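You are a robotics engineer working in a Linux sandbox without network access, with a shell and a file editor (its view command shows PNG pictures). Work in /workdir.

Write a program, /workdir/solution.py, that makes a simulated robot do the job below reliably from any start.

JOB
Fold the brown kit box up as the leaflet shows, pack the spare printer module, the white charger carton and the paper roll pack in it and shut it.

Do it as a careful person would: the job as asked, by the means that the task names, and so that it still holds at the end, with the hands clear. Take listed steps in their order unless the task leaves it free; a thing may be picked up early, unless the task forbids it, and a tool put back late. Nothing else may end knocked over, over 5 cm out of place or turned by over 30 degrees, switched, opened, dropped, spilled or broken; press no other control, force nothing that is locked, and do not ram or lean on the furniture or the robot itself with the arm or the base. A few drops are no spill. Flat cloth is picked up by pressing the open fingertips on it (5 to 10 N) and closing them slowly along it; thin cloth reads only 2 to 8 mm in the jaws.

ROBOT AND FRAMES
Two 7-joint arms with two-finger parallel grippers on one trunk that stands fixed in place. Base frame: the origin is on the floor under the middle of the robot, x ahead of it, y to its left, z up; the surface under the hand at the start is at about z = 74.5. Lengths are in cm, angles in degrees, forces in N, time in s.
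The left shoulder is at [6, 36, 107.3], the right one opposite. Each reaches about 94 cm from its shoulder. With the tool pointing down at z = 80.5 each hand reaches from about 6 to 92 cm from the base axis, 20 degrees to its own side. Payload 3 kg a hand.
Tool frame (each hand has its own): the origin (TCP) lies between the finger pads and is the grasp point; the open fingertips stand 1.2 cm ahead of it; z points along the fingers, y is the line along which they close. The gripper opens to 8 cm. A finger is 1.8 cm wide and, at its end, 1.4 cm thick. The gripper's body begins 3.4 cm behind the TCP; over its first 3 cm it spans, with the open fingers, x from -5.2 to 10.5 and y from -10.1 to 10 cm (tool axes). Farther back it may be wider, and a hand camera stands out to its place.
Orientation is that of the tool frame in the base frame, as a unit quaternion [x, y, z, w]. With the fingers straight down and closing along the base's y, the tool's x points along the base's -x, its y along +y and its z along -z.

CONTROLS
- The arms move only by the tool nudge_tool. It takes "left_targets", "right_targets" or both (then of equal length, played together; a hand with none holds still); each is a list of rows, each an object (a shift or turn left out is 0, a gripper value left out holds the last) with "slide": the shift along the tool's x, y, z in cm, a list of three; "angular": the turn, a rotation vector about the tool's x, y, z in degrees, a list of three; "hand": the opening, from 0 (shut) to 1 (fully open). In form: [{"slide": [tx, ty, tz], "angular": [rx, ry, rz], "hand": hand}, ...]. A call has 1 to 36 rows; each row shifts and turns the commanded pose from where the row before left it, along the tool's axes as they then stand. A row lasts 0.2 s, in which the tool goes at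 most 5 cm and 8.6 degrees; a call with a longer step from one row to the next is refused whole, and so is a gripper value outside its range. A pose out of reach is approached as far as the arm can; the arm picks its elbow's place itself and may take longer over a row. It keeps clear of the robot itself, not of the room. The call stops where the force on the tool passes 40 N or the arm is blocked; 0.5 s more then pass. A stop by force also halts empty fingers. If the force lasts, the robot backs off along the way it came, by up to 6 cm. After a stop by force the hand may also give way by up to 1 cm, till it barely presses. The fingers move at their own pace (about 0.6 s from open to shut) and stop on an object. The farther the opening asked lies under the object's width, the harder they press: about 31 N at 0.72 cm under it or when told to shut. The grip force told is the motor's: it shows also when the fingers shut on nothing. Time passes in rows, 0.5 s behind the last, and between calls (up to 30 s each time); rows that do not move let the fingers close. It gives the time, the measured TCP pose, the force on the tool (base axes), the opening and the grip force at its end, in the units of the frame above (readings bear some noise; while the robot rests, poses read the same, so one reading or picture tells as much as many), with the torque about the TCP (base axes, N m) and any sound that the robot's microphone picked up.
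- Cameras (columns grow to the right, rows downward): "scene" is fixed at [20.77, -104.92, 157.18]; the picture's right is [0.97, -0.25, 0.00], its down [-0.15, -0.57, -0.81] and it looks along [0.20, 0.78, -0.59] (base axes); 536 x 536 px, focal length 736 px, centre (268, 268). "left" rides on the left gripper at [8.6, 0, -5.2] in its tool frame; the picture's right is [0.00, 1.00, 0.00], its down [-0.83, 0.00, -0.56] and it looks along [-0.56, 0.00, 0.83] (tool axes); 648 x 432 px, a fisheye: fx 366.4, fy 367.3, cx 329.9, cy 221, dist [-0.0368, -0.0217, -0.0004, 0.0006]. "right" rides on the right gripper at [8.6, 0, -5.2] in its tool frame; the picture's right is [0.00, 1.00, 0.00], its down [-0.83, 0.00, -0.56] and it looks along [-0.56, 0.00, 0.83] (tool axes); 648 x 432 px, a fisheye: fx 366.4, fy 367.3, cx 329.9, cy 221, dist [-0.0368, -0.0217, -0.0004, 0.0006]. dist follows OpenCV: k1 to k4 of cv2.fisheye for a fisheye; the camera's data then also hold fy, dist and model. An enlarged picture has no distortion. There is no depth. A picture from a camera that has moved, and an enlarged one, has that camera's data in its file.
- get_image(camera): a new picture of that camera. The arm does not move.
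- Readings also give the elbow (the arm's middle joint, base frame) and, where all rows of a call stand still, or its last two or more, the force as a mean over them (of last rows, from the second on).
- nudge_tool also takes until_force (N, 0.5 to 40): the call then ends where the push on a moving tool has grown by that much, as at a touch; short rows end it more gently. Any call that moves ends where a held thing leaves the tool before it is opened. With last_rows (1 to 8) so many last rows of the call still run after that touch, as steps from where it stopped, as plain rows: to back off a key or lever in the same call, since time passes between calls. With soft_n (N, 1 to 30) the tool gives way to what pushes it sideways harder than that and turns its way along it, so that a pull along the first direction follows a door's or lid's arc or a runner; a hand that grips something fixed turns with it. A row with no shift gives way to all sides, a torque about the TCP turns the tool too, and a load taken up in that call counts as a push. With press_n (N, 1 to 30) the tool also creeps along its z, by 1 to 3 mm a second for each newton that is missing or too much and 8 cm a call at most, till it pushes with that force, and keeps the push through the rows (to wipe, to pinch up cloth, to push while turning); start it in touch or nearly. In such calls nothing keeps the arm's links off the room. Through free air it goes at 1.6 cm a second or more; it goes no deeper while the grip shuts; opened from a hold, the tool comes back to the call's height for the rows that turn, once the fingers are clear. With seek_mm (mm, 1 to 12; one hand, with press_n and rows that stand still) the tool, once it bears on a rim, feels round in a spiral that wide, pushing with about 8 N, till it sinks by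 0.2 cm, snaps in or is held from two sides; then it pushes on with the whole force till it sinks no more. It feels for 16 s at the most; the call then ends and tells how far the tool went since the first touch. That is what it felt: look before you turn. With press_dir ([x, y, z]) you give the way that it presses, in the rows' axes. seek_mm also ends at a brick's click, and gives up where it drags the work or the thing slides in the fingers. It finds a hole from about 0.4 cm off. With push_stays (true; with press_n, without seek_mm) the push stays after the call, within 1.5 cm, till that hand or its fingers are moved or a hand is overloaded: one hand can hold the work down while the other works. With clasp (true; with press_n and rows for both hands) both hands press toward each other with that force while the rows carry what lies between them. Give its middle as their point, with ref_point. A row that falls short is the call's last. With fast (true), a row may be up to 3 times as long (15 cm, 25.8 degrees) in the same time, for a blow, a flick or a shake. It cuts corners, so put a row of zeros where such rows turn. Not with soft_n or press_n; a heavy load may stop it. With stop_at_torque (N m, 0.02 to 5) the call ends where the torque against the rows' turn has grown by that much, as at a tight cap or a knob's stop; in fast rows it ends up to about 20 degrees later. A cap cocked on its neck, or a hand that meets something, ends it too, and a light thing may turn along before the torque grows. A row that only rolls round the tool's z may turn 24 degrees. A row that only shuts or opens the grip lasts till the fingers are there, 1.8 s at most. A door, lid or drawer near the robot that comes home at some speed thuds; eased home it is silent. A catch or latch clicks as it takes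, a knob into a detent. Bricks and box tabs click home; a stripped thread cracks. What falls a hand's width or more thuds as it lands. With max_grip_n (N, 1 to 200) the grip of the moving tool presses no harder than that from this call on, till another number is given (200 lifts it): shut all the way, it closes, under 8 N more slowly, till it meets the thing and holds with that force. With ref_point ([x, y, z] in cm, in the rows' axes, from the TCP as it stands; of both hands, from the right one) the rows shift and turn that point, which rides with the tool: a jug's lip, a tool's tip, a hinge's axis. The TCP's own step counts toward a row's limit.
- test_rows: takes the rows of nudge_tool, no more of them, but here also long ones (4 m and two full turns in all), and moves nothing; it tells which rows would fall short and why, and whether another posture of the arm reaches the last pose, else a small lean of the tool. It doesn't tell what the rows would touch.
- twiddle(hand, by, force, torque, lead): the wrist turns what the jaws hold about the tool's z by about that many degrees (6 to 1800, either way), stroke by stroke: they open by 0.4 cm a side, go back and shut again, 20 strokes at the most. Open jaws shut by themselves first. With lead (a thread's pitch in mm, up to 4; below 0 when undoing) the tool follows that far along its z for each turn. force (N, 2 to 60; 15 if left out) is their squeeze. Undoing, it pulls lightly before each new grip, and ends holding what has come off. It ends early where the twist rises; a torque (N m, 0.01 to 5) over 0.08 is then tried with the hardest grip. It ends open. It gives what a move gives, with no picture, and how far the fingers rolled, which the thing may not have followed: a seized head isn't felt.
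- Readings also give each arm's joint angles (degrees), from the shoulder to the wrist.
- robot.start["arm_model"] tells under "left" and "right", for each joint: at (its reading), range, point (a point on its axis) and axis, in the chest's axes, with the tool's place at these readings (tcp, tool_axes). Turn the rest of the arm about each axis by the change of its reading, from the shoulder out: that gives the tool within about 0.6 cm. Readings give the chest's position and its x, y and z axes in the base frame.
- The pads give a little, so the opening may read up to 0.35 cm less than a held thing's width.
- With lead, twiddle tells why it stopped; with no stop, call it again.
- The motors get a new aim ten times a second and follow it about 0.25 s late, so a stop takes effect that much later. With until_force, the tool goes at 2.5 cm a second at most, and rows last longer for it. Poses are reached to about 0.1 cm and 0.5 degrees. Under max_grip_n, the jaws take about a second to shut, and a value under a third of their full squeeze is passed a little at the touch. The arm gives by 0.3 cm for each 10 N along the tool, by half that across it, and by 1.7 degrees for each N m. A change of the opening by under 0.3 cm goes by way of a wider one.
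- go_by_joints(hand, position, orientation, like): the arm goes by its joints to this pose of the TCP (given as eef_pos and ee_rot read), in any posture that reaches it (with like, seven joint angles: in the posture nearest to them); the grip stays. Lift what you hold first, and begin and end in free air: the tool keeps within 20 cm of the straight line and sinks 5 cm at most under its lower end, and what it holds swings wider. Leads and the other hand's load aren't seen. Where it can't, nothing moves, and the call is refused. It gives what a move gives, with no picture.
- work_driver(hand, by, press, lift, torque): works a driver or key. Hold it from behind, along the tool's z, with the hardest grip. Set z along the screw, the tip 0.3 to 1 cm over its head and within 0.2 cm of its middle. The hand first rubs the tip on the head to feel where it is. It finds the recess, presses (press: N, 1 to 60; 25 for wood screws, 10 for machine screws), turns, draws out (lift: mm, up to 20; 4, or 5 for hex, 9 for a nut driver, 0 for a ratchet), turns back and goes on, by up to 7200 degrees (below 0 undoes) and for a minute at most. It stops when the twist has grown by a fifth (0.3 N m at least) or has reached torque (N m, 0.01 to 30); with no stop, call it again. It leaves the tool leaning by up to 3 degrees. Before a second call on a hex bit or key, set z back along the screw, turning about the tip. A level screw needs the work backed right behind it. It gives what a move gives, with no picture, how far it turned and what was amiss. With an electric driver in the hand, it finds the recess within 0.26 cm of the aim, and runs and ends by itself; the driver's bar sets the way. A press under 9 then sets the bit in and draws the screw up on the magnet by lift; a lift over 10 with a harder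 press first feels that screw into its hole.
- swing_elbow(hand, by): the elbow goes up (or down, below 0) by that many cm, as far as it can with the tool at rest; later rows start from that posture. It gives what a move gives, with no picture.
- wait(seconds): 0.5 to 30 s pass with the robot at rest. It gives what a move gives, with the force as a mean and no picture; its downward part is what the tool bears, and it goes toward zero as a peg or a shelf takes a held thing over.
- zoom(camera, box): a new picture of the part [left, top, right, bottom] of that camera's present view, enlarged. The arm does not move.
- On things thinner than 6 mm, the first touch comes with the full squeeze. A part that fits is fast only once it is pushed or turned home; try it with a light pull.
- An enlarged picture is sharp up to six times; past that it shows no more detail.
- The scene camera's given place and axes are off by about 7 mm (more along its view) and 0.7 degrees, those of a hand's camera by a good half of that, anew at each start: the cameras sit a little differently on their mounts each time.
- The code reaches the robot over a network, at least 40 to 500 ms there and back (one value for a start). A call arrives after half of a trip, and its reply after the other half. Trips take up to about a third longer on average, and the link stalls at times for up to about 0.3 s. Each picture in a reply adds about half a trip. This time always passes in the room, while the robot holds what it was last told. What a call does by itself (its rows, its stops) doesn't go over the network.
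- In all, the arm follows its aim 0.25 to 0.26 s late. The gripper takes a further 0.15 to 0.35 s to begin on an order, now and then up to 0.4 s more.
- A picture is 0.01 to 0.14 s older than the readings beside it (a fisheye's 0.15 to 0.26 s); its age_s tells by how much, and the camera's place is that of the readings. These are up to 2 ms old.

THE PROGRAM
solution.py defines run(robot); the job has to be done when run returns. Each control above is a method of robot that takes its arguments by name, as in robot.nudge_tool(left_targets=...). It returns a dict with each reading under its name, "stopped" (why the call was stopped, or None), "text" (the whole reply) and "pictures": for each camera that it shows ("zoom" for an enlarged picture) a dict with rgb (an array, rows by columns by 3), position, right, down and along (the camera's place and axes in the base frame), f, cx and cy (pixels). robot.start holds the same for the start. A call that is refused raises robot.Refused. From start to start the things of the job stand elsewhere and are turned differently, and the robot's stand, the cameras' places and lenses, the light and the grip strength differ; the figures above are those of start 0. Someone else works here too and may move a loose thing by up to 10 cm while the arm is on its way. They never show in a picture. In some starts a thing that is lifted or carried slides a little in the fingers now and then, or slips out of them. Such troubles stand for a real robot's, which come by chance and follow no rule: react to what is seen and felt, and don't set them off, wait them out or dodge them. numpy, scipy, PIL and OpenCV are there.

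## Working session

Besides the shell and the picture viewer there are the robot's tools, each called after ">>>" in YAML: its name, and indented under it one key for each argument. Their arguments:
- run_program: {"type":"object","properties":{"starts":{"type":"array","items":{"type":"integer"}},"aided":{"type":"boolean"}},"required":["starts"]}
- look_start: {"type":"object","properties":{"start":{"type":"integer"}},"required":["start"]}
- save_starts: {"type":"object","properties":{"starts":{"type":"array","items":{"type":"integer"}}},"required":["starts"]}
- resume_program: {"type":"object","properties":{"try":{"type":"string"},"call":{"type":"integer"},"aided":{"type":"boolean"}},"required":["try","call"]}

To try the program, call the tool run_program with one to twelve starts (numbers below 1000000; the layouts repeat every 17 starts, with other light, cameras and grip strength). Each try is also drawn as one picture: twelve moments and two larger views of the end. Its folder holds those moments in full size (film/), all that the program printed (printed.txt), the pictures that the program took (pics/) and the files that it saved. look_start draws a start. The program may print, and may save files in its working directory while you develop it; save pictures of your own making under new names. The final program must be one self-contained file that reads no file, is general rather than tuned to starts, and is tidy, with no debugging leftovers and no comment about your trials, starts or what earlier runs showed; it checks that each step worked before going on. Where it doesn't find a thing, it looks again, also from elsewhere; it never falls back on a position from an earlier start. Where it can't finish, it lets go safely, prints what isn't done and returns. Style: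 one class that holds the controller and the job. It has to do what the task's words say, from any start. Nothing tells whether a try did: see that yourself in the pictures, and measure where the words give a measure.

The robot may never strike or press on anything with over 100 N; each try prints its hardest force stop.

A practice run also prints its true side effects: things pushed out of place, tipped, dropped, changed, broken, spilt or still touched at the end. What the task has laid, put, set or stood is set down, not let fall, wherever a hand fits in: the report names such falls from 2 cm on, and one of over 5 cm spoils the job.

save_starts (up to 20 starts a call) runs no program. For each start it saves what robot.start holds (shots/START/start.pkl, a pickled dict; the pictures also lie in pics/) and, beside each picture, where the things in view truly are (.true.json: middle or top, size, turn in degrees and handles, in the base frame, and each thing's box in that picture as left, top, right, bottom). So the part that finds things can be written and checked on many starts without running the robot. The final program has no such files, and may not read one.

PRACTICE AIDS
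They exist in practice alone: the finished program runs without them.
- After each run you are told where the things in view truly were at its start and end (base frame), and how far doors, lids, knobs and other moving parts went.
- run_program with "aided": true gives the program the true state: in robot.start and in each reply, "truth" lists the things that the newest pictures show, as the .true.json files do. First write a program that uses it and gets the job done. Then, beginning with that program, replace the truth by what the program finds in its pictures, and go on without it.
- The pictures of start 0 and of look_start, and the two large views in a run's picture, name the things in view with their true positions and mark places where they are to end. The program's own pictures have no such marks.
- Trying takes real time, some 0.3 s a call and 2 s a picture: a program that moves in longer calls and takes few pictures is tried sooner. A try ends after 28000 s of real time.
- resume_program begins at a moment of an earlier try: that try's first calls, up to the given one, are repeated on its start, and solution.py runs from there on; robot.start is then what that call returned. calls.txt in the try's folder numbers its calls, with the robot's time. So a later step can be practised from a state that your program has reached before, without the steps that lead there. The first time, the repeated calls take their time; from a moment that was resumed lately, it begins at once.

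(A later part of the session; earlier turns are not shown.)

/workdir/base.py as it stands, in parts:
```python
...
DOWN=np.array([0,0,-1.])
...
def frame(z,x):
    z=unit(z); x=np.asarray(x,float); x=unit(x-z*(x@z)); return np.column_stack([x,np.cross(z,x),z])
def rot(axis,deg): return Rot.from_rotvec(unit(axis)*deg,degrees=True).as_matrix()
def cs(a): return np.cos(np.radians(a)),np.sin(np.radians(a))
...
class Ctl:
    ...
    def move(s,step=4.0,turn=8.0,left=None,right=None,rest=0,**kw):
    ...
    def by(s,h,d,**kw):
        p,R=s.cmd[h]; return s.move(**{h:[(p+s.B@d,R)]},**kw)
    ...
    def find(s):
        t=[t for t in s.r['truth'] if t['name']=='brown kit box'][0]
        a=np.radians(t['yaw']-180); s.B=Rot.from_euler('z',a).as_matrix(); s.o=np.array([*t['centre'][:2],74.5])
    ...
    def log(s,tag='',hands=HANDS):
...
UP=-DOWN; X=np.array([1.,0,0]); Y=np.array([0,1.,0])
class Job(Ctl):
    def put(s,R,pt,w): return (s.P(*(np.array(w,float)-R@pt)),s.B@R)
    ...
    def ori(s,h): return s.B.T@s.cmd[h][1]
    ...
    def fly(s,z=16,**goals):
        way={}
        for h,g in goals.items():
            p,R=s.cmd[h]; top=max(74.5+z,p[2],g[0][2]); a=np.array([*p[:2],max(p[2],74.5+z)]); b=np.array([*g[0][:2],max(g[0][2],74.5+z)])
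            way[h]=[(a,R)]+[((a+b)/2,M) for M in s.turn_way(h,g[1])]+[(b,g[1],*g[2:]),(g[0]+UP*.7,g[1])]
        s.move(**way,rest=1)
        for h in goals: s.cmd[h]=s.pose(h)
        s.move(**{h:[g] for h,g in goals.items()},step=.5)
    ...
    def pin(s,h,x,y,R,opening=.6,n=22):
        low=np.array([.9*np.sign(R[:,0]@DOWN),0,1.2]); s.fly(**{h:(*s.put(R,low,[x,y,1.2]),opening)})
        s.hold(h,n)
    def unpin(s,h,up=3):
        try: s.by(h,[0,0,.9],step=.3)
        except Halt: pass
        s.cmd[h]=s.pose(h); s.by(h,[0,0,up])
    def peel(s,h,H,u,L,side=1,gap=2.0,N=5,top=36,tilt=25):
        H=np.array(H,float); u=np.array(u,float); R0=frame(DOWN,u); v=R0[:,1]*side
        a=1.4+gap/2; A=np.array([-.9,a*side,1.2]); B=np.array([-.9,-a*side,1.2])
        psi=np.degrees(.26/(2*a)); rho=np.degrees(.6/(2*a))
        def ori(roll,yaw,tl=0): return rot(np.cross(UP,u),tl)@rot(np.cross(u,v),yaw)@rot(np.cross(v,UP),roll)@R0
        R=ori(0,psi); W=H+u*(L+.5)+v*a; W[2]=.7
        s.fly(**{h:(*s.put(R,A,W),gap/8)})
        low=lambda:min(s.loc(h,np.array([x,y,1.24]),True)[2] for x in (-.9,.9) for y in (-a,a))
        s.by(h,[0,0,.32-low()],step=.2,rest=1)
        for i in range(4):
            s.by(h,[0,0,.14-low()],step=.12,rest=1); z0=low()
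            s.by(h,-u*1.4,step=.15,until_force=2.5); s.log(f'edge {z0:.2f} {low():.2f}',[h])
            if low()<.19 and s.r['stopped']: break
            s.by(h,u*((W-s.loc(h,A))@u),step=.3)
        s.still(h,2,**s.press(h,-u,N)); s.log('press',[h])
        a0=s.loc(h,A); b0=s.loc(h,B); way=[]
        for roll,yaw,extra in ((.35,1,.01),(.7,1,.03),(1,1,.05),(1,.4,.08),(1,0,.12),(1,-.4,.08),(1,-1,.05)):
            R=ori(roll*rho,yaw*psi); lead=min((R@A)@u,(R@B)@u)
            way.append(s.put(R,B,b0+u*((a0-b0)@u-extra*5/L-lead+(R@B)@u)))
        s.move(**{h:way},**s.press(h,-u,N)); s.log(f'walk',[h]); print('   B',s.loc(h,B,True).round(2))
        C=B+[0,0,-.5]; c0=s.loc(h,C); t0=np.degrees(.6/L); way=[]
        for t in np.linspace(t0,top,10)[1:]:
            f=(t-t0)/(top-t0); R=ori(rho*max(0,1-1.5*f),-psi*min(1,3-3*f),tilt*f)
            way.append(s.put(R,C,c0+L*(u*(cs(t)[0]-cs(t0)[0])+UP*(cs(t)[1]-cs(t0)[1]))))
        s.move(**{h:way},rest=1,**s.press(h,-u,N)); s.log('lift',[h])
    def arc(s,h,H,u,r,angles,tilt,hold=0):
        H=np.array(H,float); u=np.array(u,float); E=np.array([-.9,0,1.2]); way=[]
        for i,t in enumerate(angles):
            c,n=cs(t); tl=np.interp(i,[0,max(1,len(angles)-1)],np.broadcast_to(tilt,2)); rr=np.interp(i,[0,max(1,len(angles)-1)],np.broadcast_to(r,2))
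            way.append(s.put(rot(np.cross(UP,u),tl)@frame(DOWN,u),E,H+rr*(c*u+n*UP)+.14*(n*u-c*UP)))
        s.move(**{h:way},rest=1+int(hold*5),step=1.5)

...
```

View /workdir/pics/leaf.png

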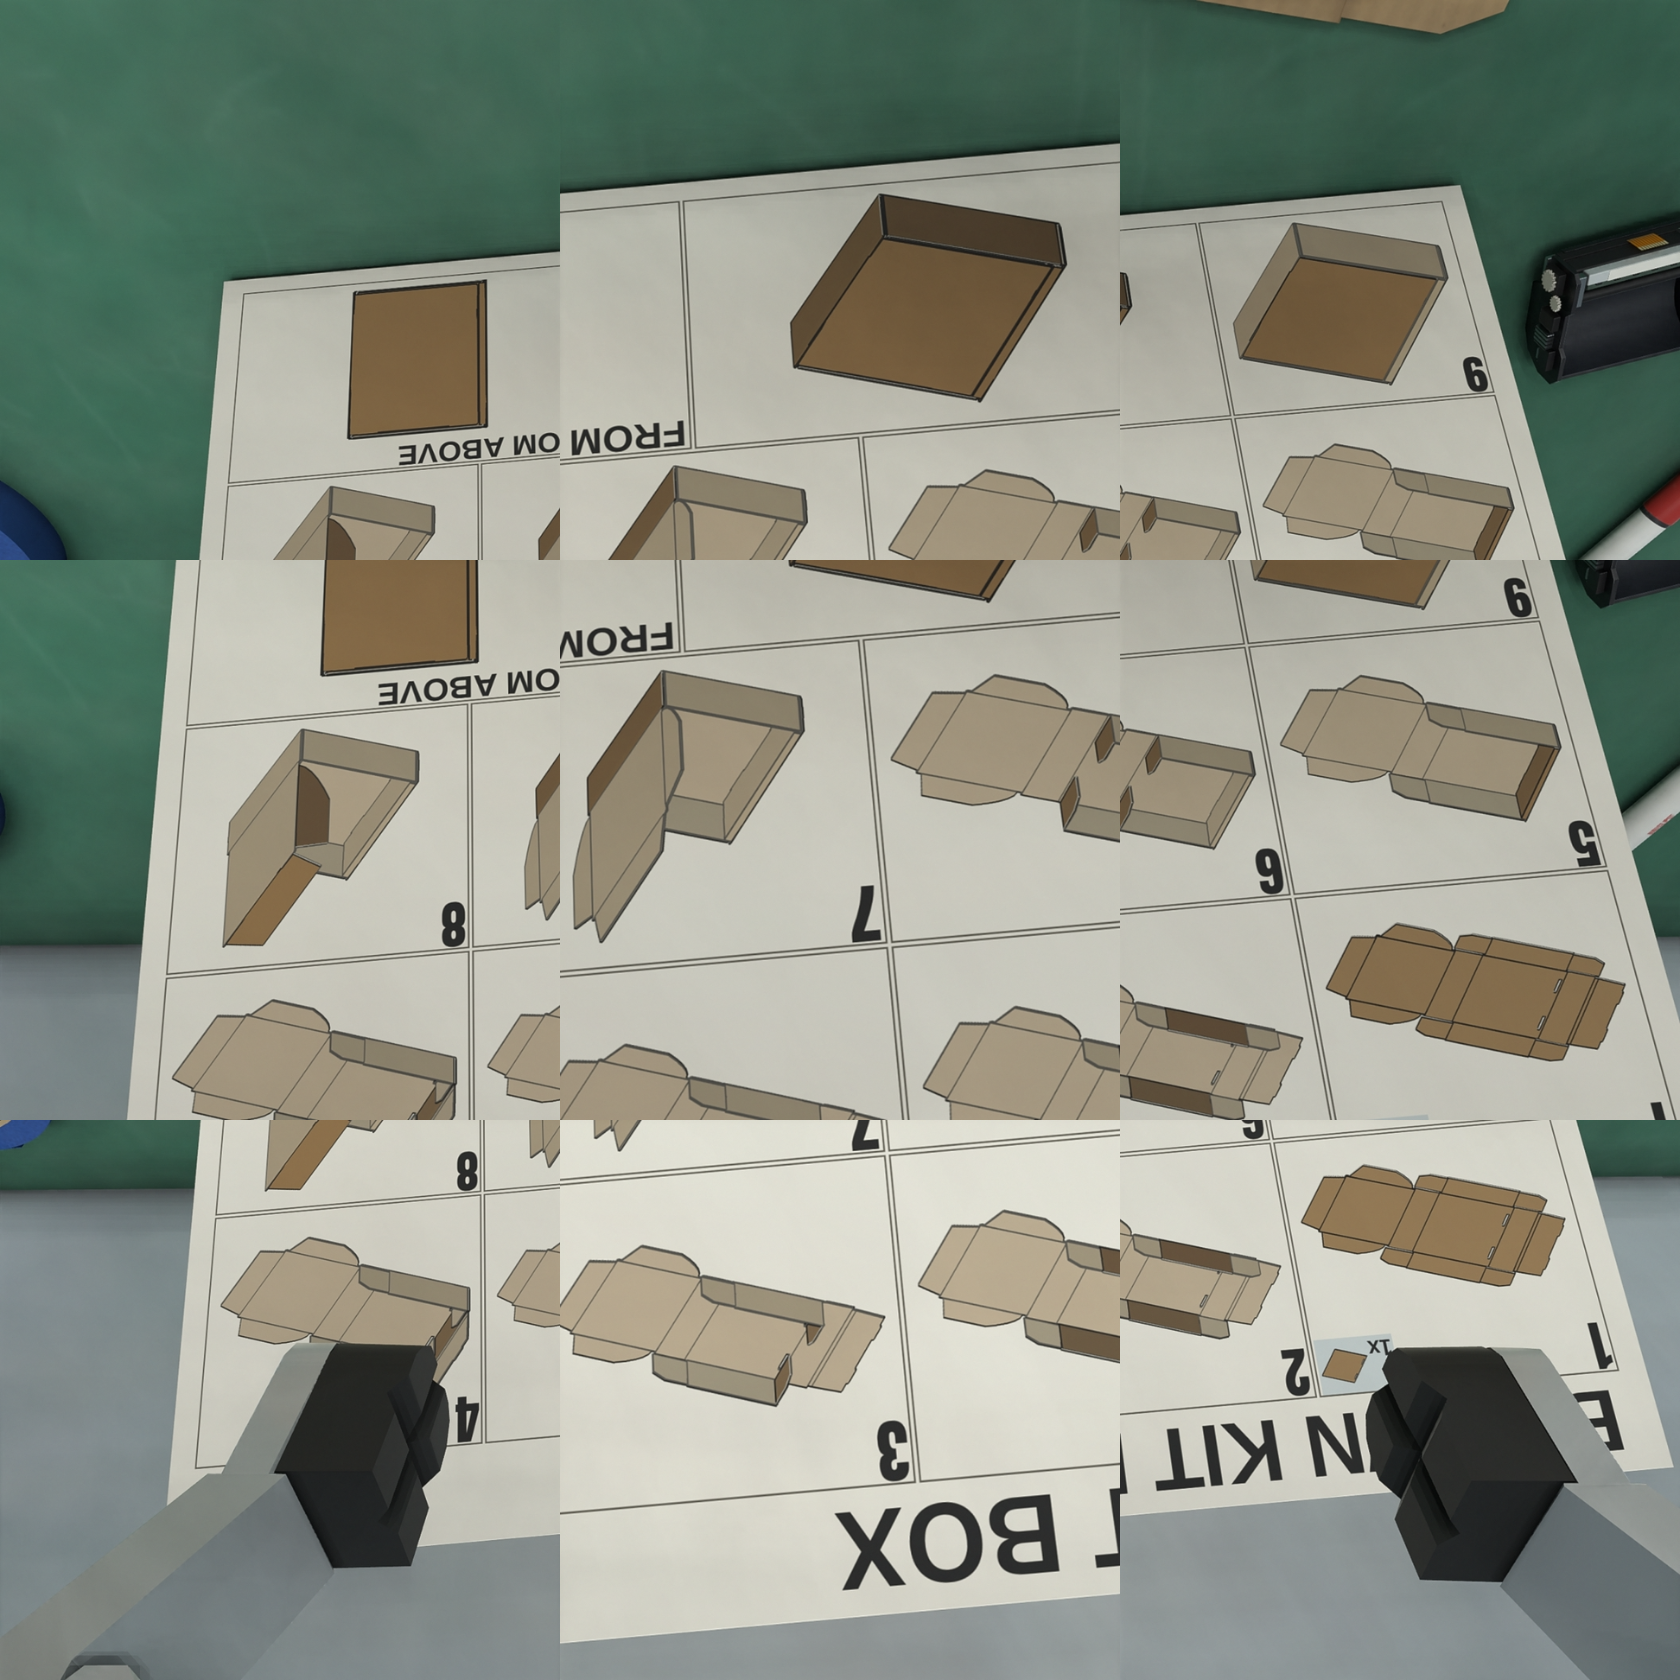

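View /workdir/runs/028_start0/film.png

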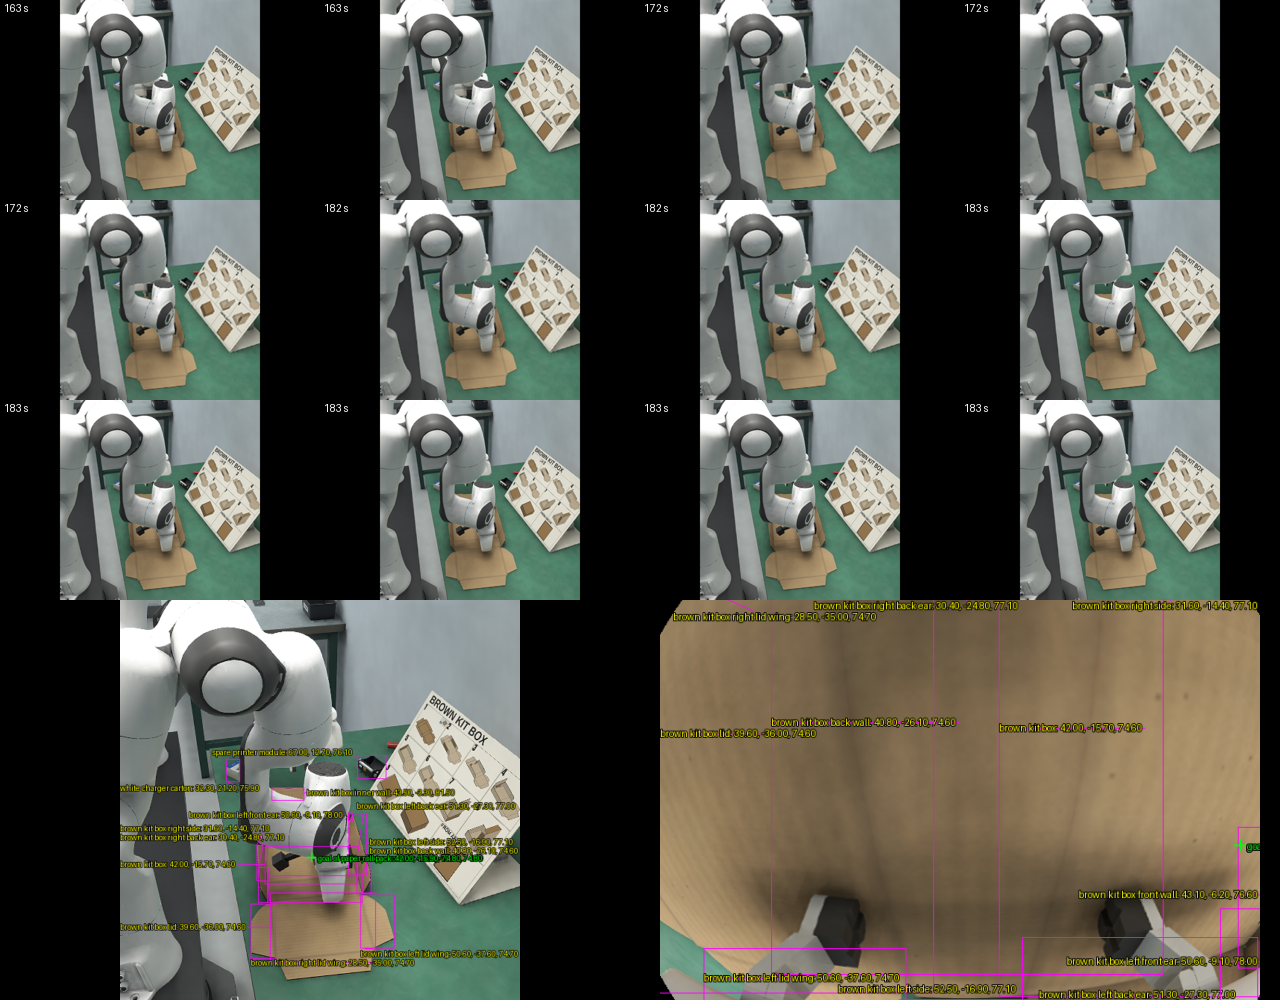

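```bash
cd /workdir && sed -n '/^def main/,$p' runs/028_start0/solution.py; sed -n '/^def chain/,/^def main/p' runs/028_start0/solution.py; echo; cat runs/026_start0/printed.txt; cat runs/027_start0/printed.txt; cat runs/029_start0/printed.txt; cat runs/023_start0/printed.txt
```

```text
def main(c):
    h='left'; E=[-.9,0,1.2]
    R=lambda tl:rot(-X,tl)@frame(DOWN,Y)
    for seg in ([(25,20,4.7,3),(35,25,4.3,10),(50,32,4,15)],[(65,40,3.7,15),(80,48,3.5,15)],[(88,58,3.5,15),(88,75,3.5,15)]):
        c.move(left=[c.put(R(tl),E,chain(t,f,d)) for t,f,d,tl in seg],step=1.2,rest=1); c.log(str(seg[-1]),[h])
    c.move(left=[c.put(R(15),E,chain(t,f,d)) for t,f,d in ((80,55,3.5),(60,40,3.5),(38,22,3.5))],step=1.5); c.log('rest',[h])
    c.by(h,[0,2,5]); c.log()
    c.pic('scene')
def chain(t,f,d):
    e=lambda a:np.array([0,*cs(a)])
    return np.array([0,7.88,.14])+5.12*e(t)+.7*e(t+f/2)+d*e(t+f)+.14*e(t+f-90)
def main(c):

#7 106 pin l[-8.14 17.75 13.99] F[ 0.3 -0.1  0.2] r[  0.06 -17.1    1.51] F[-2.6 -1.2 14. ] box[0.  0.  0.2] 173 t0 lbe=-2 rbe=-1 rfe=-1 
#11 119 ear l[-7.51  4.1   2.67] F[ 0.7  0.4 -0.2] box[0.  0.  0.1] 173 t0 lbe=-2 rbe=-1 rfe=159 rs=75 
#12 122 back l[-6.86 10.28  2.49] F[-0.1 -0.4  0.1] box[0.  0.  0.2] 173 t0 lbe=-2 rbe=-1 rfe=91 rs=74 
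#16 137 ear l[7.24 4.3  2.57] F[-0.5  0.   0.1] box[0.  0.  0.2] 173 t0 lbe=-2 lfe=156 ls=72 rbe=-1 
#17 141 back l[ 6.6  10.26  2.27] F[ 0.3  0.1 -0.9] box[0.  0.  0.1] 173 t0 lbe=-2 lfe=89 ls=75 rbe=-1 
#18 142 ears l[6.7  9.96 9.89] F[ 0.   0.6 -0.7] ERR0.6,1 r[  0.1  -17.09   1.51] F[-2.6 -1.8 11.1] box[0.  0.  0.2] 173 t0 lbe=-2 lfe=89 ls=75 rbe=-1 
#26 154 pin l[6.74 9.93 9.96] F[-0.2  0.1 -0.1] r[ 2.56 -9.99  1.52] F[-2.3 -3.4 17.9] box[0.  0.  0.1] 173 t0 lbe=-2 lfe=89 ls=75 rbe=-1 rfe=91 
#31 162 edge 0.19 0.16 l[ 0.04 19.61  1.4 ] F[ 0.5  0.9 -0.7] box[0.  0.  0.1] 173 t0 lbe=-2 lfe=89 ls=75 rbe=-1 rfe=91 stop
#32 163 press l[ 0.05 19.56  1.39] F[-1.   3.3  0.3] box[0.  0.  0.1] 173 t0 lbe=-2 lfe=89 ls=75 rbe=-1 rfe=91 
#33 165 walk l[-0.21 19.53  1.61] F[0.5 3.5 0.2] box[0.  0.  0.1] 173 t0 fw=2 iw=1 lbe=-2 lfe=89 ls=75 rbe=-1 rfe=91 wt=1 
   B [-2.39 18.52  0.11]
#34 168 lift l[-0.02 18.27  6.2 ] F[-0.4  0.7  0.6] box[0.  0.  0.1] 173 t0 fw=2 lbe=-2 lfe=89 ls=75 rbe=-1 rfe=91 
#1 166 6 l[-0.16 19.47  2.15] F[-1.1  5.   0.5] box[0.  0.  0.1] 173 t0 fw=4 iw=2 lbe=-2 lfe=89 ls=75 rbe=-1 rfe=91 wt=2 
#2 167 9 l[-0.15 19.44  2.59] F[-0.6  4.7 -0.4] box[0.  0.  0.1] 173 t0 fw=6 iw=3 lbe=-2 lfe=89 ls=75 rbe=-1 rfe=91 wt=3 
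#3 168 12 l[-0.14 19.33  3.07] F[-1.   5.2  0.1] box[0.  0.  0.1] 173 t0 fw=7 iw=4 lbe=-2 lfe=89 ls=75 rbe=-1 rfe=91 wt=4 
#4 168 15 l[-0.1  19.17  3.67] F[-1.   3.8 -0.4] box[0.  0.  0.1] 173 t0 fw=10 iw=5 lbe=-2 lfe=89 ls=75 rbe=-1 rfe=91 wt=6 
#5 169 18 l[-0.11 19.01  4.13] F[0.4 4.8 0.5] box[0.  0.  0.1] 173 t0 fw=11 iw=6 lbe=-2 lfe=89 ls=75 rbe=-1 rfe=91 wt=7 
#6 170 21 l[-0.09 18.83  4.57] F[-0.3  2.6 -0.3] box[0.  0.  0.1] 173 t0 fw=13 iw=8 lbe=-2 lfe=89 ls=75 rbe=-1 rfe=91 wt=9 
#7 171 24 l[-0.07 18.57  5.08] F[ 0.8  2.9 -0.3] box[0.  0.  0.1] 173 t0 fw=15 iw=9 lbe=-2 lfe=89 ls=75 rbe=-1 rfe=91 wt=10 
#8 172 27 l[-0.04 18.3   5.62] F[ 0.8  3.  -0.1] box[0.  0.  0.1] 173 t0 fw=18 iw=9 lbe=-2 lfe=89 ls=75 rbe=-1 rfe=91 wt=10 
#9 173 30 l[-0.03 18.04  6.08] F[-0.2  3.8 -0.2] box[0.  0.  0.1] 173 t0 fw=21 iw=9 lbe=-2 lfe=89 ls=75 rbe=-1 rfe=91 wt=10 
#1 31 arc l[-8.04  5.38  4.01] F[-2.9  0.7  1.5] box[0.  0.  0.1] 175 t0 rs=134 
#2 36 arc146 l[-7.65  5.38  3.63] F[-7.2  1.9  4.3] box[0.1 0.  0.1] 175 t0 rbe=-14 rfe=-13 rs=141 
#3 38 back l[-12.09   5.5    5.24] F[-0.2 -0.3 -0.2] box[0.1 0.  0.1] 175 t0 rfe=-1 rs=81 
#5 45 arc154 l[-7.34  5.54  3.29] F[-7.1  3.8 11.1] box[0.1 0.  0.1] 175 t0 rbe=-29 rfe=-28 rs=147 
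#6 47 back l[-12.01   5.42   5.19] F[-0.1  0.4  0. ] box[0.1 0.  0.1] 175 t0 rbe=-12 rfe=-11 rs=87 
#8 54 arc162 l[-7.18  5.29  2.87] F[-6.3 -0.7 15.1] ERR0.7,0 box[0.1 0.  0.1] 175 t0 rbe=-54 rfe=-52 rs=153 
#9 56 back l[-12.02   5.36   5.04] F[-0.3  0.7  0.2] box[0.1 0.  0.1] 175 t0 rbe=-26 rfe=-19 rs=91 
#11 63 arc170 l[-7.17  5.31  2.78] F[-11.5   4.   27.8] ERR1.2,0 box[0.1 0.  0.1] 175 t0 rbe=-58 rfe=-52 rs=154 
#12 65 back l[-12.     5.44   5.1 ] F[-0.5  0.6  0.4] box[0.1 0.  0.1] 175 t0 rbe=-30 rfe=-21 rs=92 
#6 13 pin l[-16.99  11.02  12.19] F[ 0.1 -0.2 -0. ] r[ 4.48 -4.35  1.66] F[-7.  -3.7 22.7] ERR0.6,0 box[0.  0.  0.1] 175 t0 
#11 22 edge 0.14 0.14 l[-15.68   5.46   1.39] F[-0.   0.2  0.4] box[0.1 0.  0.1] 175 t0 stop
#12 23 press l[-15.62   5.41   1.33] F[-4.7  1.1  1.4] box[0.1 0.  0.1] 175 t0 
#13 25 walk l[-15.55   5.25   1.55] F[-6.6  0.6 -0.6] box[0.1 0.  0.1] 175 t0 rs=5 
   B [-14.54   3.06   0.06]
#14 27 lift l[-14.87   5.41   3.57] F[-3.7  0.7 -1.5] box[0.2 0.  0.1] 175 t0 rs=28 
#15 35 arc l[-7.89  5.35  3.52] F[-5.3  3.1  4.4] r[ 4.62 -4.3   1.67] F[-4.6 -1.8 24. ] ERR0.7,1 box[0.2 0.  0.1] 175 t0 rbe=-8 rfe=-8 rs=138 
#16 37 back l[-12.65   5.37   5.14] F[-0.6 -0.6 -0.3] r[ 4.62 -4.3   1.67] F[-5.3 -2.8 24.8] ERR0.7,1 box[0.2 0.  0.1] 175 t0 rbe=-1 rfe=-1 rs=79 
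#19 41 free l[-14.44  10.86  13.3 ] F[ 0.7 -0.7 -0.2] r[ 4.41 -4.47 11.81] F[-0.1  0.6 -0.3] box[0.2 0.  0.2] 175 t0 rbe=-1 rfe=-1 rs=79 
#23 51 pinch l[-9.91 -0.07  3.57] F[ 0.  -0.1  0.3] r[  8.36 -30.01  20.23] F[-0.2 -0.2 -0. ] box[-0.2  0.1  0.2] 175 t0 rbe=-1 rfe=-1 rs=90 
#24 53 moved l[-9.35 -5.9   3.56] F[ 0.1  0.2 -0.5] r[  8.36 -30.02  20.23] F[-0.2  0.3  0.7] box[ 0.3 -6.   0.2] 173 t0 rbe=-1 rfe=-1 rs=90 
#26 56 free l[-9.79 -0.49 13.48] F[-0.8 -0.5  0.5] r[  8.88 -23.72  20.22] F[-0.5 -0.9  0.2] box[0.  0.  0.2] 173 t0 rbe=-1 rfe=-1 rs=79 
#32 68 pin l[-5.03  4.32  1.51] F[-5.6  6.4 22.1] ERR0.6,0 r[ 17.01 -10.98  12.04] F[-0.1 -0.1  0. ] box[0.  0.  0.1] 173 t0 rbe=-1 rfe=-1 rs=79 
#37 75 edge 0.02 0.06 r[15.8  -5.55  1.31] F[ 1.5 -0.5  0.7] box[0.  0.  0.1] 173 t0 rbe=-1 rfe=-1 rs=79 stop
#38 76 press r[15.77 -5.58  1.31] F[4.6 0.8 0.4] box[0.  0.  0.1] 173 t0 rbe=-1 rfe=-1 rs=79 
#39 78 walk r[15.69 -5.41  1.53] F[ 4.  -2.2 -1. ] box[ 0.  -0.1  0.1] 173 t0 ls=4 rbe=-1 rfe=-1 rs=79 
   B [14.68 -3.22  0.04]
#40 81 lift r[15.07 -5.59  3.59] F[ 4.5 -0.7 -1.8] box[ 0.  -0.1  0.1] 173 t0 ls=28 rbe=-1 rfe=-1 rs=79 
#41 89 arc l[-5.03  4.25  1.5 ] F[-5.2  5.4 23.8] ERR0.6,0 r[ 8.01 -5.49  3.33] F[ 3.   0.4 10.7] box[ 0.  -0.1  0.1] 173 t0 lbe=-16 lfe=-17 ls=142 rbe=-1 rfe=-1 rs=79 
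#42 91 back l[-5.03  4.25  1.5 ] F[-5.4  5.  23.6] ERR0.6,0 r[12.57 -5.47  4.83] F[1.4 0.1 0.5] box[ 0.  -0.1  0.1] 173 t0 lbe=-2 lfe=-4 ls=81 rbe=-1 rfe=-1 rs=79 
STOP stopped in row 2 (left hand): the force on the tool passed its limit at 40 N (the readings are from after the stop); the commanded pose is now the measured one
#44 93  l[-5.02  4.25  1.53] F[-0.4  0.1  0.2] r[ 14.48 -11.    12.72] F[-0.2 -0.   0. ] ERR0.6,0 box[ 0.  -0.1  0.1] 173 t0 lbe=-2 lfe=-4 ls=81 rbe=-1 rfe=-1 rs=79 stop
HALT
```

```bash
cd /workdir
cat > steps.py <<'E'
def side(c,w,h,sx,lean):
    u=X*sx; dy=5.5 if w=='left' else -5.5; H=[9.66*sx,dy,.14]; RH=rot(np.cross(UP,-u),lean)@frame(DOWN,-u)
    c.fly(**{w:c.put(frame(DOWN,u),[0,0,0],[17*sx,dy*2,12]),h:c.put(RH,[0,0,0],[-6*sx,-dy,12])})
    c.pin(h,-5*sx,-dy*.8,RH,n=22); c.log('pin')
    c.peel(w,H,u,5.05,tilt=0,N=6)
    c.arc(w,H,u,(4.6,4.2),np.linspace(42,158,16),(5,28),hold=4); c.log('arc')
    c.arc(w,H,u,(4.2,4.6),np.linspace(135,75,5),(28,15)); c.log('back')
    c.by(w,[2*sx,dy,8]); c.unpin(h,10); c.log('free')
def sides(c):
    side(c,'left','right',-1,15)
    c.find()
    R=frame(DOWN,Y)
    c.move(right=[(np.array([48,-40,95.]),c.cmd['right'][1])])
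    c.fly(left=(*c.put(R,[0,0,0],[-9.8,0,3.5]),.4))
    c.move(left=[(*c.cmd['left'],0)],rest=3); c.log('pinch')
    p,R=c.cmd['left']
    c.move(left=[(p+[0,-6,0],rot(UP,-2)@R)],step=1.5,turn=3,rest=1); c.log('moved')
    c.move(left=[(*c.cmd['left'],.4)],rest=3); c.by('left',[0,0,10]); c.find(); c.log('free')
    side(c,'right','left',1,0)
def ear(c,h,sx,sy,top=150):
    H=np.array([9.66*sx,7.55*sy,1.3])
    def at(a,off=0,r=4.0):
        d=np.array([-sx*cs(a)[1],sy*cs(a)[0],0]); b=max(a,0); n=np.array([sx*cs(b)[0],sy*cs(b)[1],0])
        R=rot(np.cross(UP,n),np.interp(a,[30,90,130],[10,6,0]))@frame(DOWN,n)
        return c.put(R,[-.9,0,1.2],H+r*d+n*(.14+off))
    c.fly(z=10,**{h:(*at(0,3.3),0)})
    c.move(**{h:[at(a) for a in np.linspace(0,top,12)]},step=1.2,rest=15); c.log('ear',[h])
    c.move(**{h:[at(a) for a in (130,110,90,75,60)]},step=1.5); c.log('back',[h])
def front_ears(c):
    c.move(left=[c.put(frame(DOWN,-X),[0,0,0],[-8,18,14])])
    c.pin('right',0,-17,frame(DOWN,-Y),1,14); c.log('pin')
    ear(c,'left',-1,1); ear(c,'left',1,1)
    c.by('left',[0,0,8]); c.log('ears')
    c.unpin('right',8)
def chain(t,f,d):
    e=lambda a:np.array([0,*cs(a)])
    return np.array([0,7.88,.14])+5.12*e(t)+.7*e(t+f/2)+d*e(t+f)+.14*e(t+f-90)
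def front_up(c):
    h='left'; E=[-.9,0,1.2]
    c.pin('right',4,-10.,rot(-X,.5)@frame(DOWN,-X),1,20); c.log('pin')
    c.peel(h,[0,7.88,.14],Y,10.77,tilt=0,N=5,top=30,lead=.1)
    R=lambda tl:rot(-X,tl)@frame(DOWN,Y)
    for seg in ([(25,20,4.7,3),(35,25,4.3,10),(50,32,4,15)],[(65,40,3.7,15),(80,48,3.5,15)],[(88,58,3.5,15),(88,75,3.5,15)],[(88,92,3.5,15)]):
        c.move(left=[c.put(R(tl),E,chain(t,f,d)) for t,f,d,tl in seg],step=1.2,rest=1); c.log(str(seg[-1]),[h])
    c.move(left=[c.put(R(15),E,chain(t,f,d)) for t,f,d in ((80,65,3.5),(60,50,3.5),(38,30,3.5))],step=1.5); c.log('rest',[h])
    c.by(h,[0,2,5]); c.log()
E
python - <<'E'
s=open('base.py').read()
s=s.replace("top=36,tilt=25):","top=36,tilt=25,lead=0):")
s=s.replace("R=ori(roll*rho,yaw*psi); lead=min((R@A)@u,(R@B)@u)","R=ori(roll*rho,yaw*psi); first=min((R@A)@u,(R@B)@u)").replace("extra*5/L-lead+","extra*5/L-first+")
s=s.replace("c0+L*(u*(cs(t)[0]-cs(t0)[0])+UP*(cs(t)[1]-cs(t0)[1]))","c0+L*(u*(cs(t)[0]-cs(t0)[0])+(UP-lead*u)*(cs(t)[1]-cs(t0)[1]))")
open('base.py','w').write(s)
E
cat > main.py <<'E'
def main(c):
    sides(c); front_ears(c); front_up(c)
E
cat > mk.sh <<'E'
#!/bin/bash
cd /workdir; cat base.py steps.py main.py > solution.py; python -c "import ast;ast.parse(open('solution.py').read())"
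E
chmod +x mk.sh; ./mk.sh
```

```text
(no output)
```

>>> run_program:
  starts: [0]
  aided: true

```text
start 0: the program ran to its end; ended at 200 s after 98 calls; force stops 1, the hardest at 40 N; side effects: kit box is still touched; kit box lid is still touched; picture: runs/030_start0/film.png
truly, at the start (base frame, cm): brown kit box middle [42.0, -9.6, 74.6], turned 175.0 degrees; spare printer module middle [67.0, 12.7, 76.1], turned 109.0 degrees; brown kit box inside top [42.0, -9.8, 74.8], turned 175.0 degrees; white charger carton middle [32.3, 21.2, 75.9], turned -143.0 degrees; paper roll pack middle [46.4, 25.8, 76.0], turned 125.0 degrees; leaflet middle [75.0, -16.0, 87.8], turned -83.0 degrees; brown kit box left back ear middle [53.3, -21.1, 74.6], turned to 0.0 degrees (shut 90.0, open 0.0); brown kit box left side middle [54.2, -10.7, 74.6], turned to 0.0 degrees (shut 90.0, open 0.0); brown kit box left lid wing middle [51.4, -31.3, 74.6], turned to 0.0 degrees (shut 90.0, open 0.0); brown kit box back wall middle [41.1, -20.1, 74.6], turned to -0.0 degrees (shut 90.0, open 0.0); brown kit box left front ear middle [55.1, -0.2, 74.6], turned to -0.0 degrees (shut 90.0, open 0.0); marker pen middle [81.8, 22.0, 75.4], turned 160.0 degrees; brown kit box lid middle [40.3, -30.0, 74.6], turned to 0.0 degrees (shut 90.0, open 0.0); brown kit box front wall middle [43.0, 0.8, 74.6], turned to -0.0 degrees (shut 90.0, open 0.0); brown kit box lid flap middle [39.4, -39.4, 74.6], turned to 0.0 degrees (shut 90.0, open 0.0); brown kit box wall top middle [43.2, 3.7, 74.6], turned to -0.0 degrees (shut 90.0, open 0.0)
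truly, at the end (base frame, cm): brown kit box middle [42.2, -9.7, 74.6], turned 174.0 degrees; spare printer module middle [67.0, 12.7, 76.1], turned 109.0 degrees; brown kit box inside top [42.2, -9.8, 74.8], turned 174.0 degrees; white charger carton middle [32.3, 21.2, 75.9], turned -143.0 degrees; paper roll pack middle [46.4, 25.8, 76.0], turned 125.0 degrees; brown kit box back wall middle [41.2, -20.1, 74.6], turned to 0.0 degrees (shut 90.0, open 0.0); brown kit box left back ear middle [52.3, -21.0, 76.9], turned to -17.4 degrees (shut 90.0, open 0.0); brown kit box inner wall middle [43.3, 1.9, 81.8], turned to 1.5 degrees (shut 90.0, open 0.0); brown kit box wall top middle [43.3, 1.4, 79.0], turned to 26.7 degrees (shut 90.0, open 0.0); brown kit box left side middle [52.5, -10.7, 77.1], turned to 75.1 degrees (shut 90.0, open 0.0); brown kit box lid middle [40.2, -30.0, 74.6], turned to -0.0 degrees (shut 90.0, open 0.0); brown kit box left lid wing middle [51.3, -31.4, 74.7], turned to 0.1 degrees (shut 90.0, open 0.0); brown kit box front wall middle [43.1, -0.2, 76.7], turned to 51.6 degrees (shut 90.0, open 0.0); brown kit box left front ear middle [50.4, -2.6, 77.9], turned to 84.4 degrees (shut 90.0, open 0.0); brown kit box right back ear middle [29.1, -18.9, 75.0], turned to 0.1 degrees (shut 90.0, open 0.0); brown kit box right front ear middle [31.1, 2.0, 75.0], turned to -0.0 degrees (shut 90.0, open 0.0)
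truly, parts that move: brown kit box left back ear turns from 90 (shut) to 0 (open) degrees: 0 at the start, -40.5 to 0.1 on the way, -17.4 at the end; brown kit box left side turns from 90 (shut) to 0 (open) degrees: 0 at the start, 0 to 150 on the way, 75.1 at the end; brown kit box left lid wing turns from 90 (shut) to 0 (open) degrees: 0 at the start, 0 to 0.1 on the way, 0.1 at the end; brown kit box back wall turns from 90 (shut) to 0 (open) degrees: -0 at the start, -0.1 to 0.1 on the way, 0 at the end; brown kit box left front ear turns from 90 (shut) to 0 (open) degrees: -0 at the start, -40.8 to 147.9 on the way, 84.4 at the end; brown kit box lid turns from 90 (shut) to 0 (open) degrees: 0 at the start, -0.1 to 0.1 on the way, -0 at the end; brown kit box front wall turns from 90 (shut) to 0 (open) degrees: -0 at the start, -0 to 100.3 on the way, 51.6 at the end; brown kit box lid flap turns from 90 (shut) to 0 (open) degrees: 0 at the start, 0 to 0 on the way, 0 at the end
18 lfe=-18 ls=86 rs=8 
#56 109 free l[-4.95  4.33 11.51] F[0.9 0.1 0.1] r[ 14.09 -10.62  13.87] F[-0.5  0.1  0.5] box[-0.1 -0.1  0.1] 174 t0 lbe=-18 lfe=-18 ls=86 rs=8 
#61 119 pin l[-7.85 17.71 14.2 ] F[ 0.1 -0.  -0.2] r[ -0.07 -16.89   1.51] F[-3.  -1.9 13.6] box[-0.1 -0.1  0.1] 174 t0 lbe=-18 
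#65 132 ear l[-6.94  4.78  2.6 ] F[-0.   0.1 -0.1] box[-0.1 -0.1  0.2] 174 t0 lbe=-18 rs=8 
#66 135 back l[-6.93 10.72  2.5 ] F[-0.2 -0.3  0.2] box[-0.1 -0.1  0.2] 174 t0 lbe=-18 rs=8 
#70 151 ear l[6.94 4.79 2.21] F[-0.6  0.1 -0.2] box[ 0.  -0.1  0.2] 174 t0 lbe=-18 lfe=148 ls=77 
#71 154 back l[ 6.89 10.66  2.01] F[-0.1 -0.2 -0.4] ERR0.4,3 box[ 0.  -0.1  0.1] 174 t0 lbe=-18 lfe=84 ls=80 
#72 155 ears l[ 7.17 10.96 10.04] F[-0.8  0.7 -0.8] ERR0.6,3 r[ -0.03 -16.87   1.51] F[-3.7 -1.5 15. ] box[ 0.  -0.1  0.1] 174 t0 lbe=-18 lfe=84 ls=80 
#78 167 pin l[ 7.17 10.91 10.05] F[ 0.2 -0.2  0.2] ERR0.6,3 r[ 4.19 -9.89  1.5 ] F[-6.7 -2.7 18.5] box[ 0.  -0.1  0.1] 174 t0 lbe=-18 lfe=84 ls=80 
#83 175 edge 0.18 0.29 l[-0.06 19.47  1.55] F[-0.7 -0.7  1.5] box[ 0.  -0.1  0.1] 174 t0 lbe=-18 lfe=84 ls=80 stop
#86 179 edge 0.11 0.23 l[ 0.03 19.52  1.49] F[-0.7  0.6  0.4] box[ 0.  -0.1  0.1] 174 t0 lbe=-18 lfe=84 ls=80 stop
#89 184 edge 0.15 0.13 l[ 0.1  19.5   1.39] F[1.1 1.6 0.7] box[ 0.  -0.1  0.1] 174 t0 lbe=-18 lfe=84 ls=80 stop
#90 185 press l[ 0.09 19.46  1.39] F[ 1.1  3.3 -0.3] box[ 0.  -0.1  0.1] 174 t0 lbe=-18 lfe=84 ls=80 
#91 187 walk l[-0.18 19.49  1.7 ] F[ 0.8  3.3 -0.4] box[ 0.  -0.1  0.1] 174 t0 fw=2 iw=1 lbe=-18 lfe=84 ls=80 wt=1 
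   B [-2.37 18.47  0.22]
#92 189 lift l[-0.13 18.11  6.16] F[-0.   1.3 -0.4] box[ 0.  -0.1  0.1] 175 t0 fw=20 iw=8 lbe=-18 lfe=84 ls=80 wt=9 
#93 192 (50, 32, 4, 15) l[-0.13 13.47  9.77] F[-0.5  3.   1.3] box[ 0.  -0.1  0.1] 175 t0 fw=56 iw=9 lbe=-18 lfe=84 ls=80 wt=10 
#94 194 (80, 48, 3.5, 15) l[-0.12  7.9   9.76] F[-0.2  3.6 -1. ] box[ 0.  -0.1  0.1] 174 t0 fw=93 iw=6 lbe=-18 lfe=108 ls=80 wt=8 
#95 195 (88, 75, 3.5, 15) l[-0.03  5.52  8.17] F[-0.   0.1  4.8] box[ 0.  -0.1  0.1] 174 t0 fw=100 iw=13 lbe=-18 lfe=144 ls=75 rs=8 wt=33 
#96 196 (88, 92, 3.5, 15) l[-0.03  5.23  7.22] F[ 0.3 -0.6 10.5] box[ 0.  -0.1  0.1] 174 t0 fw=98 iw=9 lbe=-18 lfe=132 ls=75 rs=8 wt=58 
#97 199 rest l[ 0.06 15.11  7.87] F[-0.9  0.   0.1] box[ 0.  -0.1  0.1] 174 t0 fw=52 iw=2 lbe=-17 lfe=84 ls=75 wt=27 
#98 200  l[ 0.05 17.14 12.76] F[ 0.2  0.  -0.3] r[ 4.25 -9.89  1.51] F[-4.  -1.  20.3] box[ 0.  -0.1  0.1] 174 t0 fw=52 iw=2 lbe=-17 lfe=84 ls=75 wt=27
```

```bash
cd /workdir && head -32 runs/030_start0/printed.txt | cut -c1-220
```

```text
#6 13 pin l[-16.98  11.02  12.19] F[ 0.1 -0.2 -0. ] r[ 4.48 -4.36  1.67] F[-6.2 -3.2 20.3] box[0.  0.  0.1] 175 t0 
#11 22 edge 0.07 0.10 l[-15.68   5.47   1.35] F[-0.   0.2  0.4] box[0.1 0.  0.1] 175 t0 stop
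#12 23 press l[-15.62   5.42   1.35] F[-4.8  1.   1. ] box[0.1 0.  0.1] 175 t0 
#13 25 walk l[-15.55   5.26   1.56] F[-5.4  0.3 -1.6] box[0.1 0.  0.1] 175 t0 rs=5 
   B [-14.54   3.07   0.08]
#14 27 lift l[-14.87   5.4    3.6 ] F[-3.3  0.6 -2. ] box[0.2 0.  0.1] 175 t0 rs=28 
#16 36 arc l[-7.13  5.32  2.5 ] F[-0.  -0.2 -0.2] r[ 4.59 -4.33  1.7 ] F[-3.8 -0.8 21. ] ERR0.6,1 box[0.2 0.  0.1] 175 t0 rs=8 
#17 38 back l[-12.23   5.37   5.51] F[-0.1 -0.2  0.2] r[ 4.59 -4.33  1.7 ] F[-3.2 -1.1 20.6] ERR0.6,1 box[0.2 0.  0.1] 175 t0 rs=8 
#20 42 free l[-14.22  11.2   13.56] F[ 0.   0.6 -0.4] r[ 4.46 -4.48 11.77] F[-0.3 -0.1 -0.6] box[0.2 0.  0.1] 175 t0 rs=8 
#24 52 pinch l[-9.83 -0.09  3.41] F[-0.   0.   0.1] r[  8.3  -29.5   20.61] F[-0.   0.1  0.2] box[0.  0.  0.1] 175 t0 rs=8 
#25 53 moved l[-9.18 -6.07  3.19] F[-0.5  0.3  0.5] r[  8.29 -29.5   20.61] F[0.4 0.5 0. ] box[0.  0.  0.1] 175 t0 rs=8 
#27 56 free l[-9.21 -6.03 13.1 ] F[ 0.7  0.4 -0.7] r[  8.31 -29.51  20.6 ] F[-0.7 -0.6  0.3] box[0.  0.  0.1] 175 t0 rs=8 
#33 68 pin l[-4.96  4.4   1.52] F[-4.6  4.7 19.6] r[ 16.94 -10.98  11.87] F[-0.  -0.   0.1] box[0.  0.  0.1] 175 t0 rs=8 
#38 75 edge 0.21 0.29 r[15.65 -5.43  1.55] F[ 1.2 -0.2  0.6] box[0.  0.  0.1] 175 t0 ls=1 rs=8 stop
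#41 79 edge 0.17 0.24 r[15.67 -5.42  1.5 ] F[ 1.5 -0.5 -0.8] box[0.  0.  0.1] 175 t0 ls=1 rs=8 stop
#44 84 edge 0.19 0.25 r[15.67 -5.46  1.51] F[ 0.9  0.1 -0.4] box[0.  0.  0.1] 175 t0 ls=2 rs=8 stop
#47 88 edge 0.10 0.18 r[15.68 -5.41  1.44] F[ 1.2 -0.6  0.1] box[0.  0.  0.1] 175 t0 ls=2 rs=8 stop
#48 89 press r[15.64 -5.41  1.45] F[ 4.6 -0.6 -0.3] box[0.  0.  0.1] 175 t0 ls=2 rs=8 
#49 91 walk r[15.59 -5.18  1.63] F[ 3.9 -0.5 -1.5] box[ 0.  -0.1  0.1] 175 t0 ls=7 rs=8 
   B [14.6  -3.    0.13]
#50 94 lift r[14.82 -5.37  3.65] F[ 3.5  0.  -3.1] box[ 0.  -0.1  0.1] 174 t0 ls=33 rs=8 
#52 102 arc l[-4.92  4.32  1.5 ] F[-2.6  3.6 22.4] r[ 7.25 -5.28  3.08] F[-1.1 -1.3 12.3] ERR0.6,0 box[ 0.  -0.1  0.1] 174 t0 lbe=-40 lfe=-41 ls=150 rs=8 
#53 105 back l[-4.92  4.32  1.5 ] F[-3.1  3.6 23.2] r[12.47 -5.22  5.67] F[ 0.6 -0.1 -0.1] box[ 0.  -0.1  0.1] 174 t0 lbe=-18 lfe=-18 ls=86 rs=8 
#56 109 free l[-4.95  4.33 11.51] F[0.9 0.1 0.1] r[ 14.09 -10.62  13.87] F[-0.5  0.1  0.5] box[-0.1 -0.1  0.1] 174 t0 lbe=-18 lfe=-18 ls=86 rs=8 
#61 119 pin l[-7.85 17.71 14.2 ] F[ 0.1 -0.  -0.2] r[ -0.07 -16.89   1.51] F[-3.  -1.9 13.6] box[-0.1 -0.1  0.1] 174 t0 lbe=-18 
#65 132 ear l[-6.94  4.78  2.6 ] F[-0.   0.1 -0.1] box[-0.1 -0.1  0.2] 174 t0 lbe=-18 rs=8 
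#66 135 back l[-6.93 10.72  2.5 ] F[-0.2 -0.3  0.2] box[-0.1 -0.1  0.2] 174 t0 lbe=-18 rs=8 
#70 151 ear l[6.94 4.79 2.21] F[-0.6  0.1 -0.2] box[ 0.  -0.1  0.2] 174 t0 lbe=-18 lfe=148 ls=77 
#71 154 back l[ 6.89 10.66  2.01] F[-0.1 -0.2 -0.4] ERR0.4,3 box[ 0.  -0.1  0.1] 174 t0 lbe=-18 lfe=84 ls=80 
#72 155 ears l[ 7.17 10.96 10.04] F[-0.8  0.7 -0.8] ERR0.6,3 r[ -0.03 -16.87   1.51] F[-3.7 -1.5 15. ] box[ 0.  -0.1  0.1] 174 t0 lbe=-18 lfe=84 ls=80 
#78 167 pin l[ 7.17 10.91 10.05] F[ 0.2 -0.2  0.2] ERR0.6,3 r[ 4.19 -9.89  1.5 ] F[-6.7 -2.7 18.5] box[ 0.  -0.1  0.1] 174 t0 lbe=-18 lfe=84 ls=80 
#83 175 edge 0.18 0.29 l[-0.06 19.47  1.55] F[-0.7 -0.7  1.5] box[ 0.  -0.1  0.1] 174 t0 lbe=-18 lfe=84 ls=80 stop
```

```bash
cd /workdir && python - <<'E'
s=open('steps.py').read()
s=s.replace("c.peel(w,H,u,5.05,tilt=0,N=6)","c.peel(w,H,u,5.05,tilt=20,N=6,lead=.1)")
s=s.replace("c.arc(w,H,u,(4.6,4.2),np.linspace(42,158,16),(5,28),hold=4)","c.arc(w,H,u,(4.3,4.2),np.linspace(40,161,16),(20,28),hold=8)")
s=s.replace("def ear(c,h,sx,sy,top=150):","def ear(c,h,sx,sy,top=156):")
s=s.replace("""c.log('back',[h])
def front_ears""","""c.log('back',[h])
    R=frame(DOWN,X*sx); E=[-.9,0,1.2]
    c.by(h,[0,0,5.5])
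    c.move(**{h:[c.put(R,E,[12.5*sx,5*sy,7]),c.put(R,E,[12.5*sx,5*sy,3.8]),c.put(R,E,[11*sx,5*sy,3.8])]})
    c.by(h,[-2*sx,0,0],step=.3,until_force=2.5); c.log('nudge',[h])
    c.by(h,[1.5*sx,0,0],step=.5); c.log('nudged',[h])
def front_ears""")
open('steps.py','w').write(s)
s=open('base.py').read()
s=s.replace("s.by(h,[0,0,.14-low()],step=.12,rest=1)","s.by(h,[0,0,.11-low()],step=.12,rest=1)")
open('base.py','w').write(s)
E
./mk.sh
```

```text
(no output)
```

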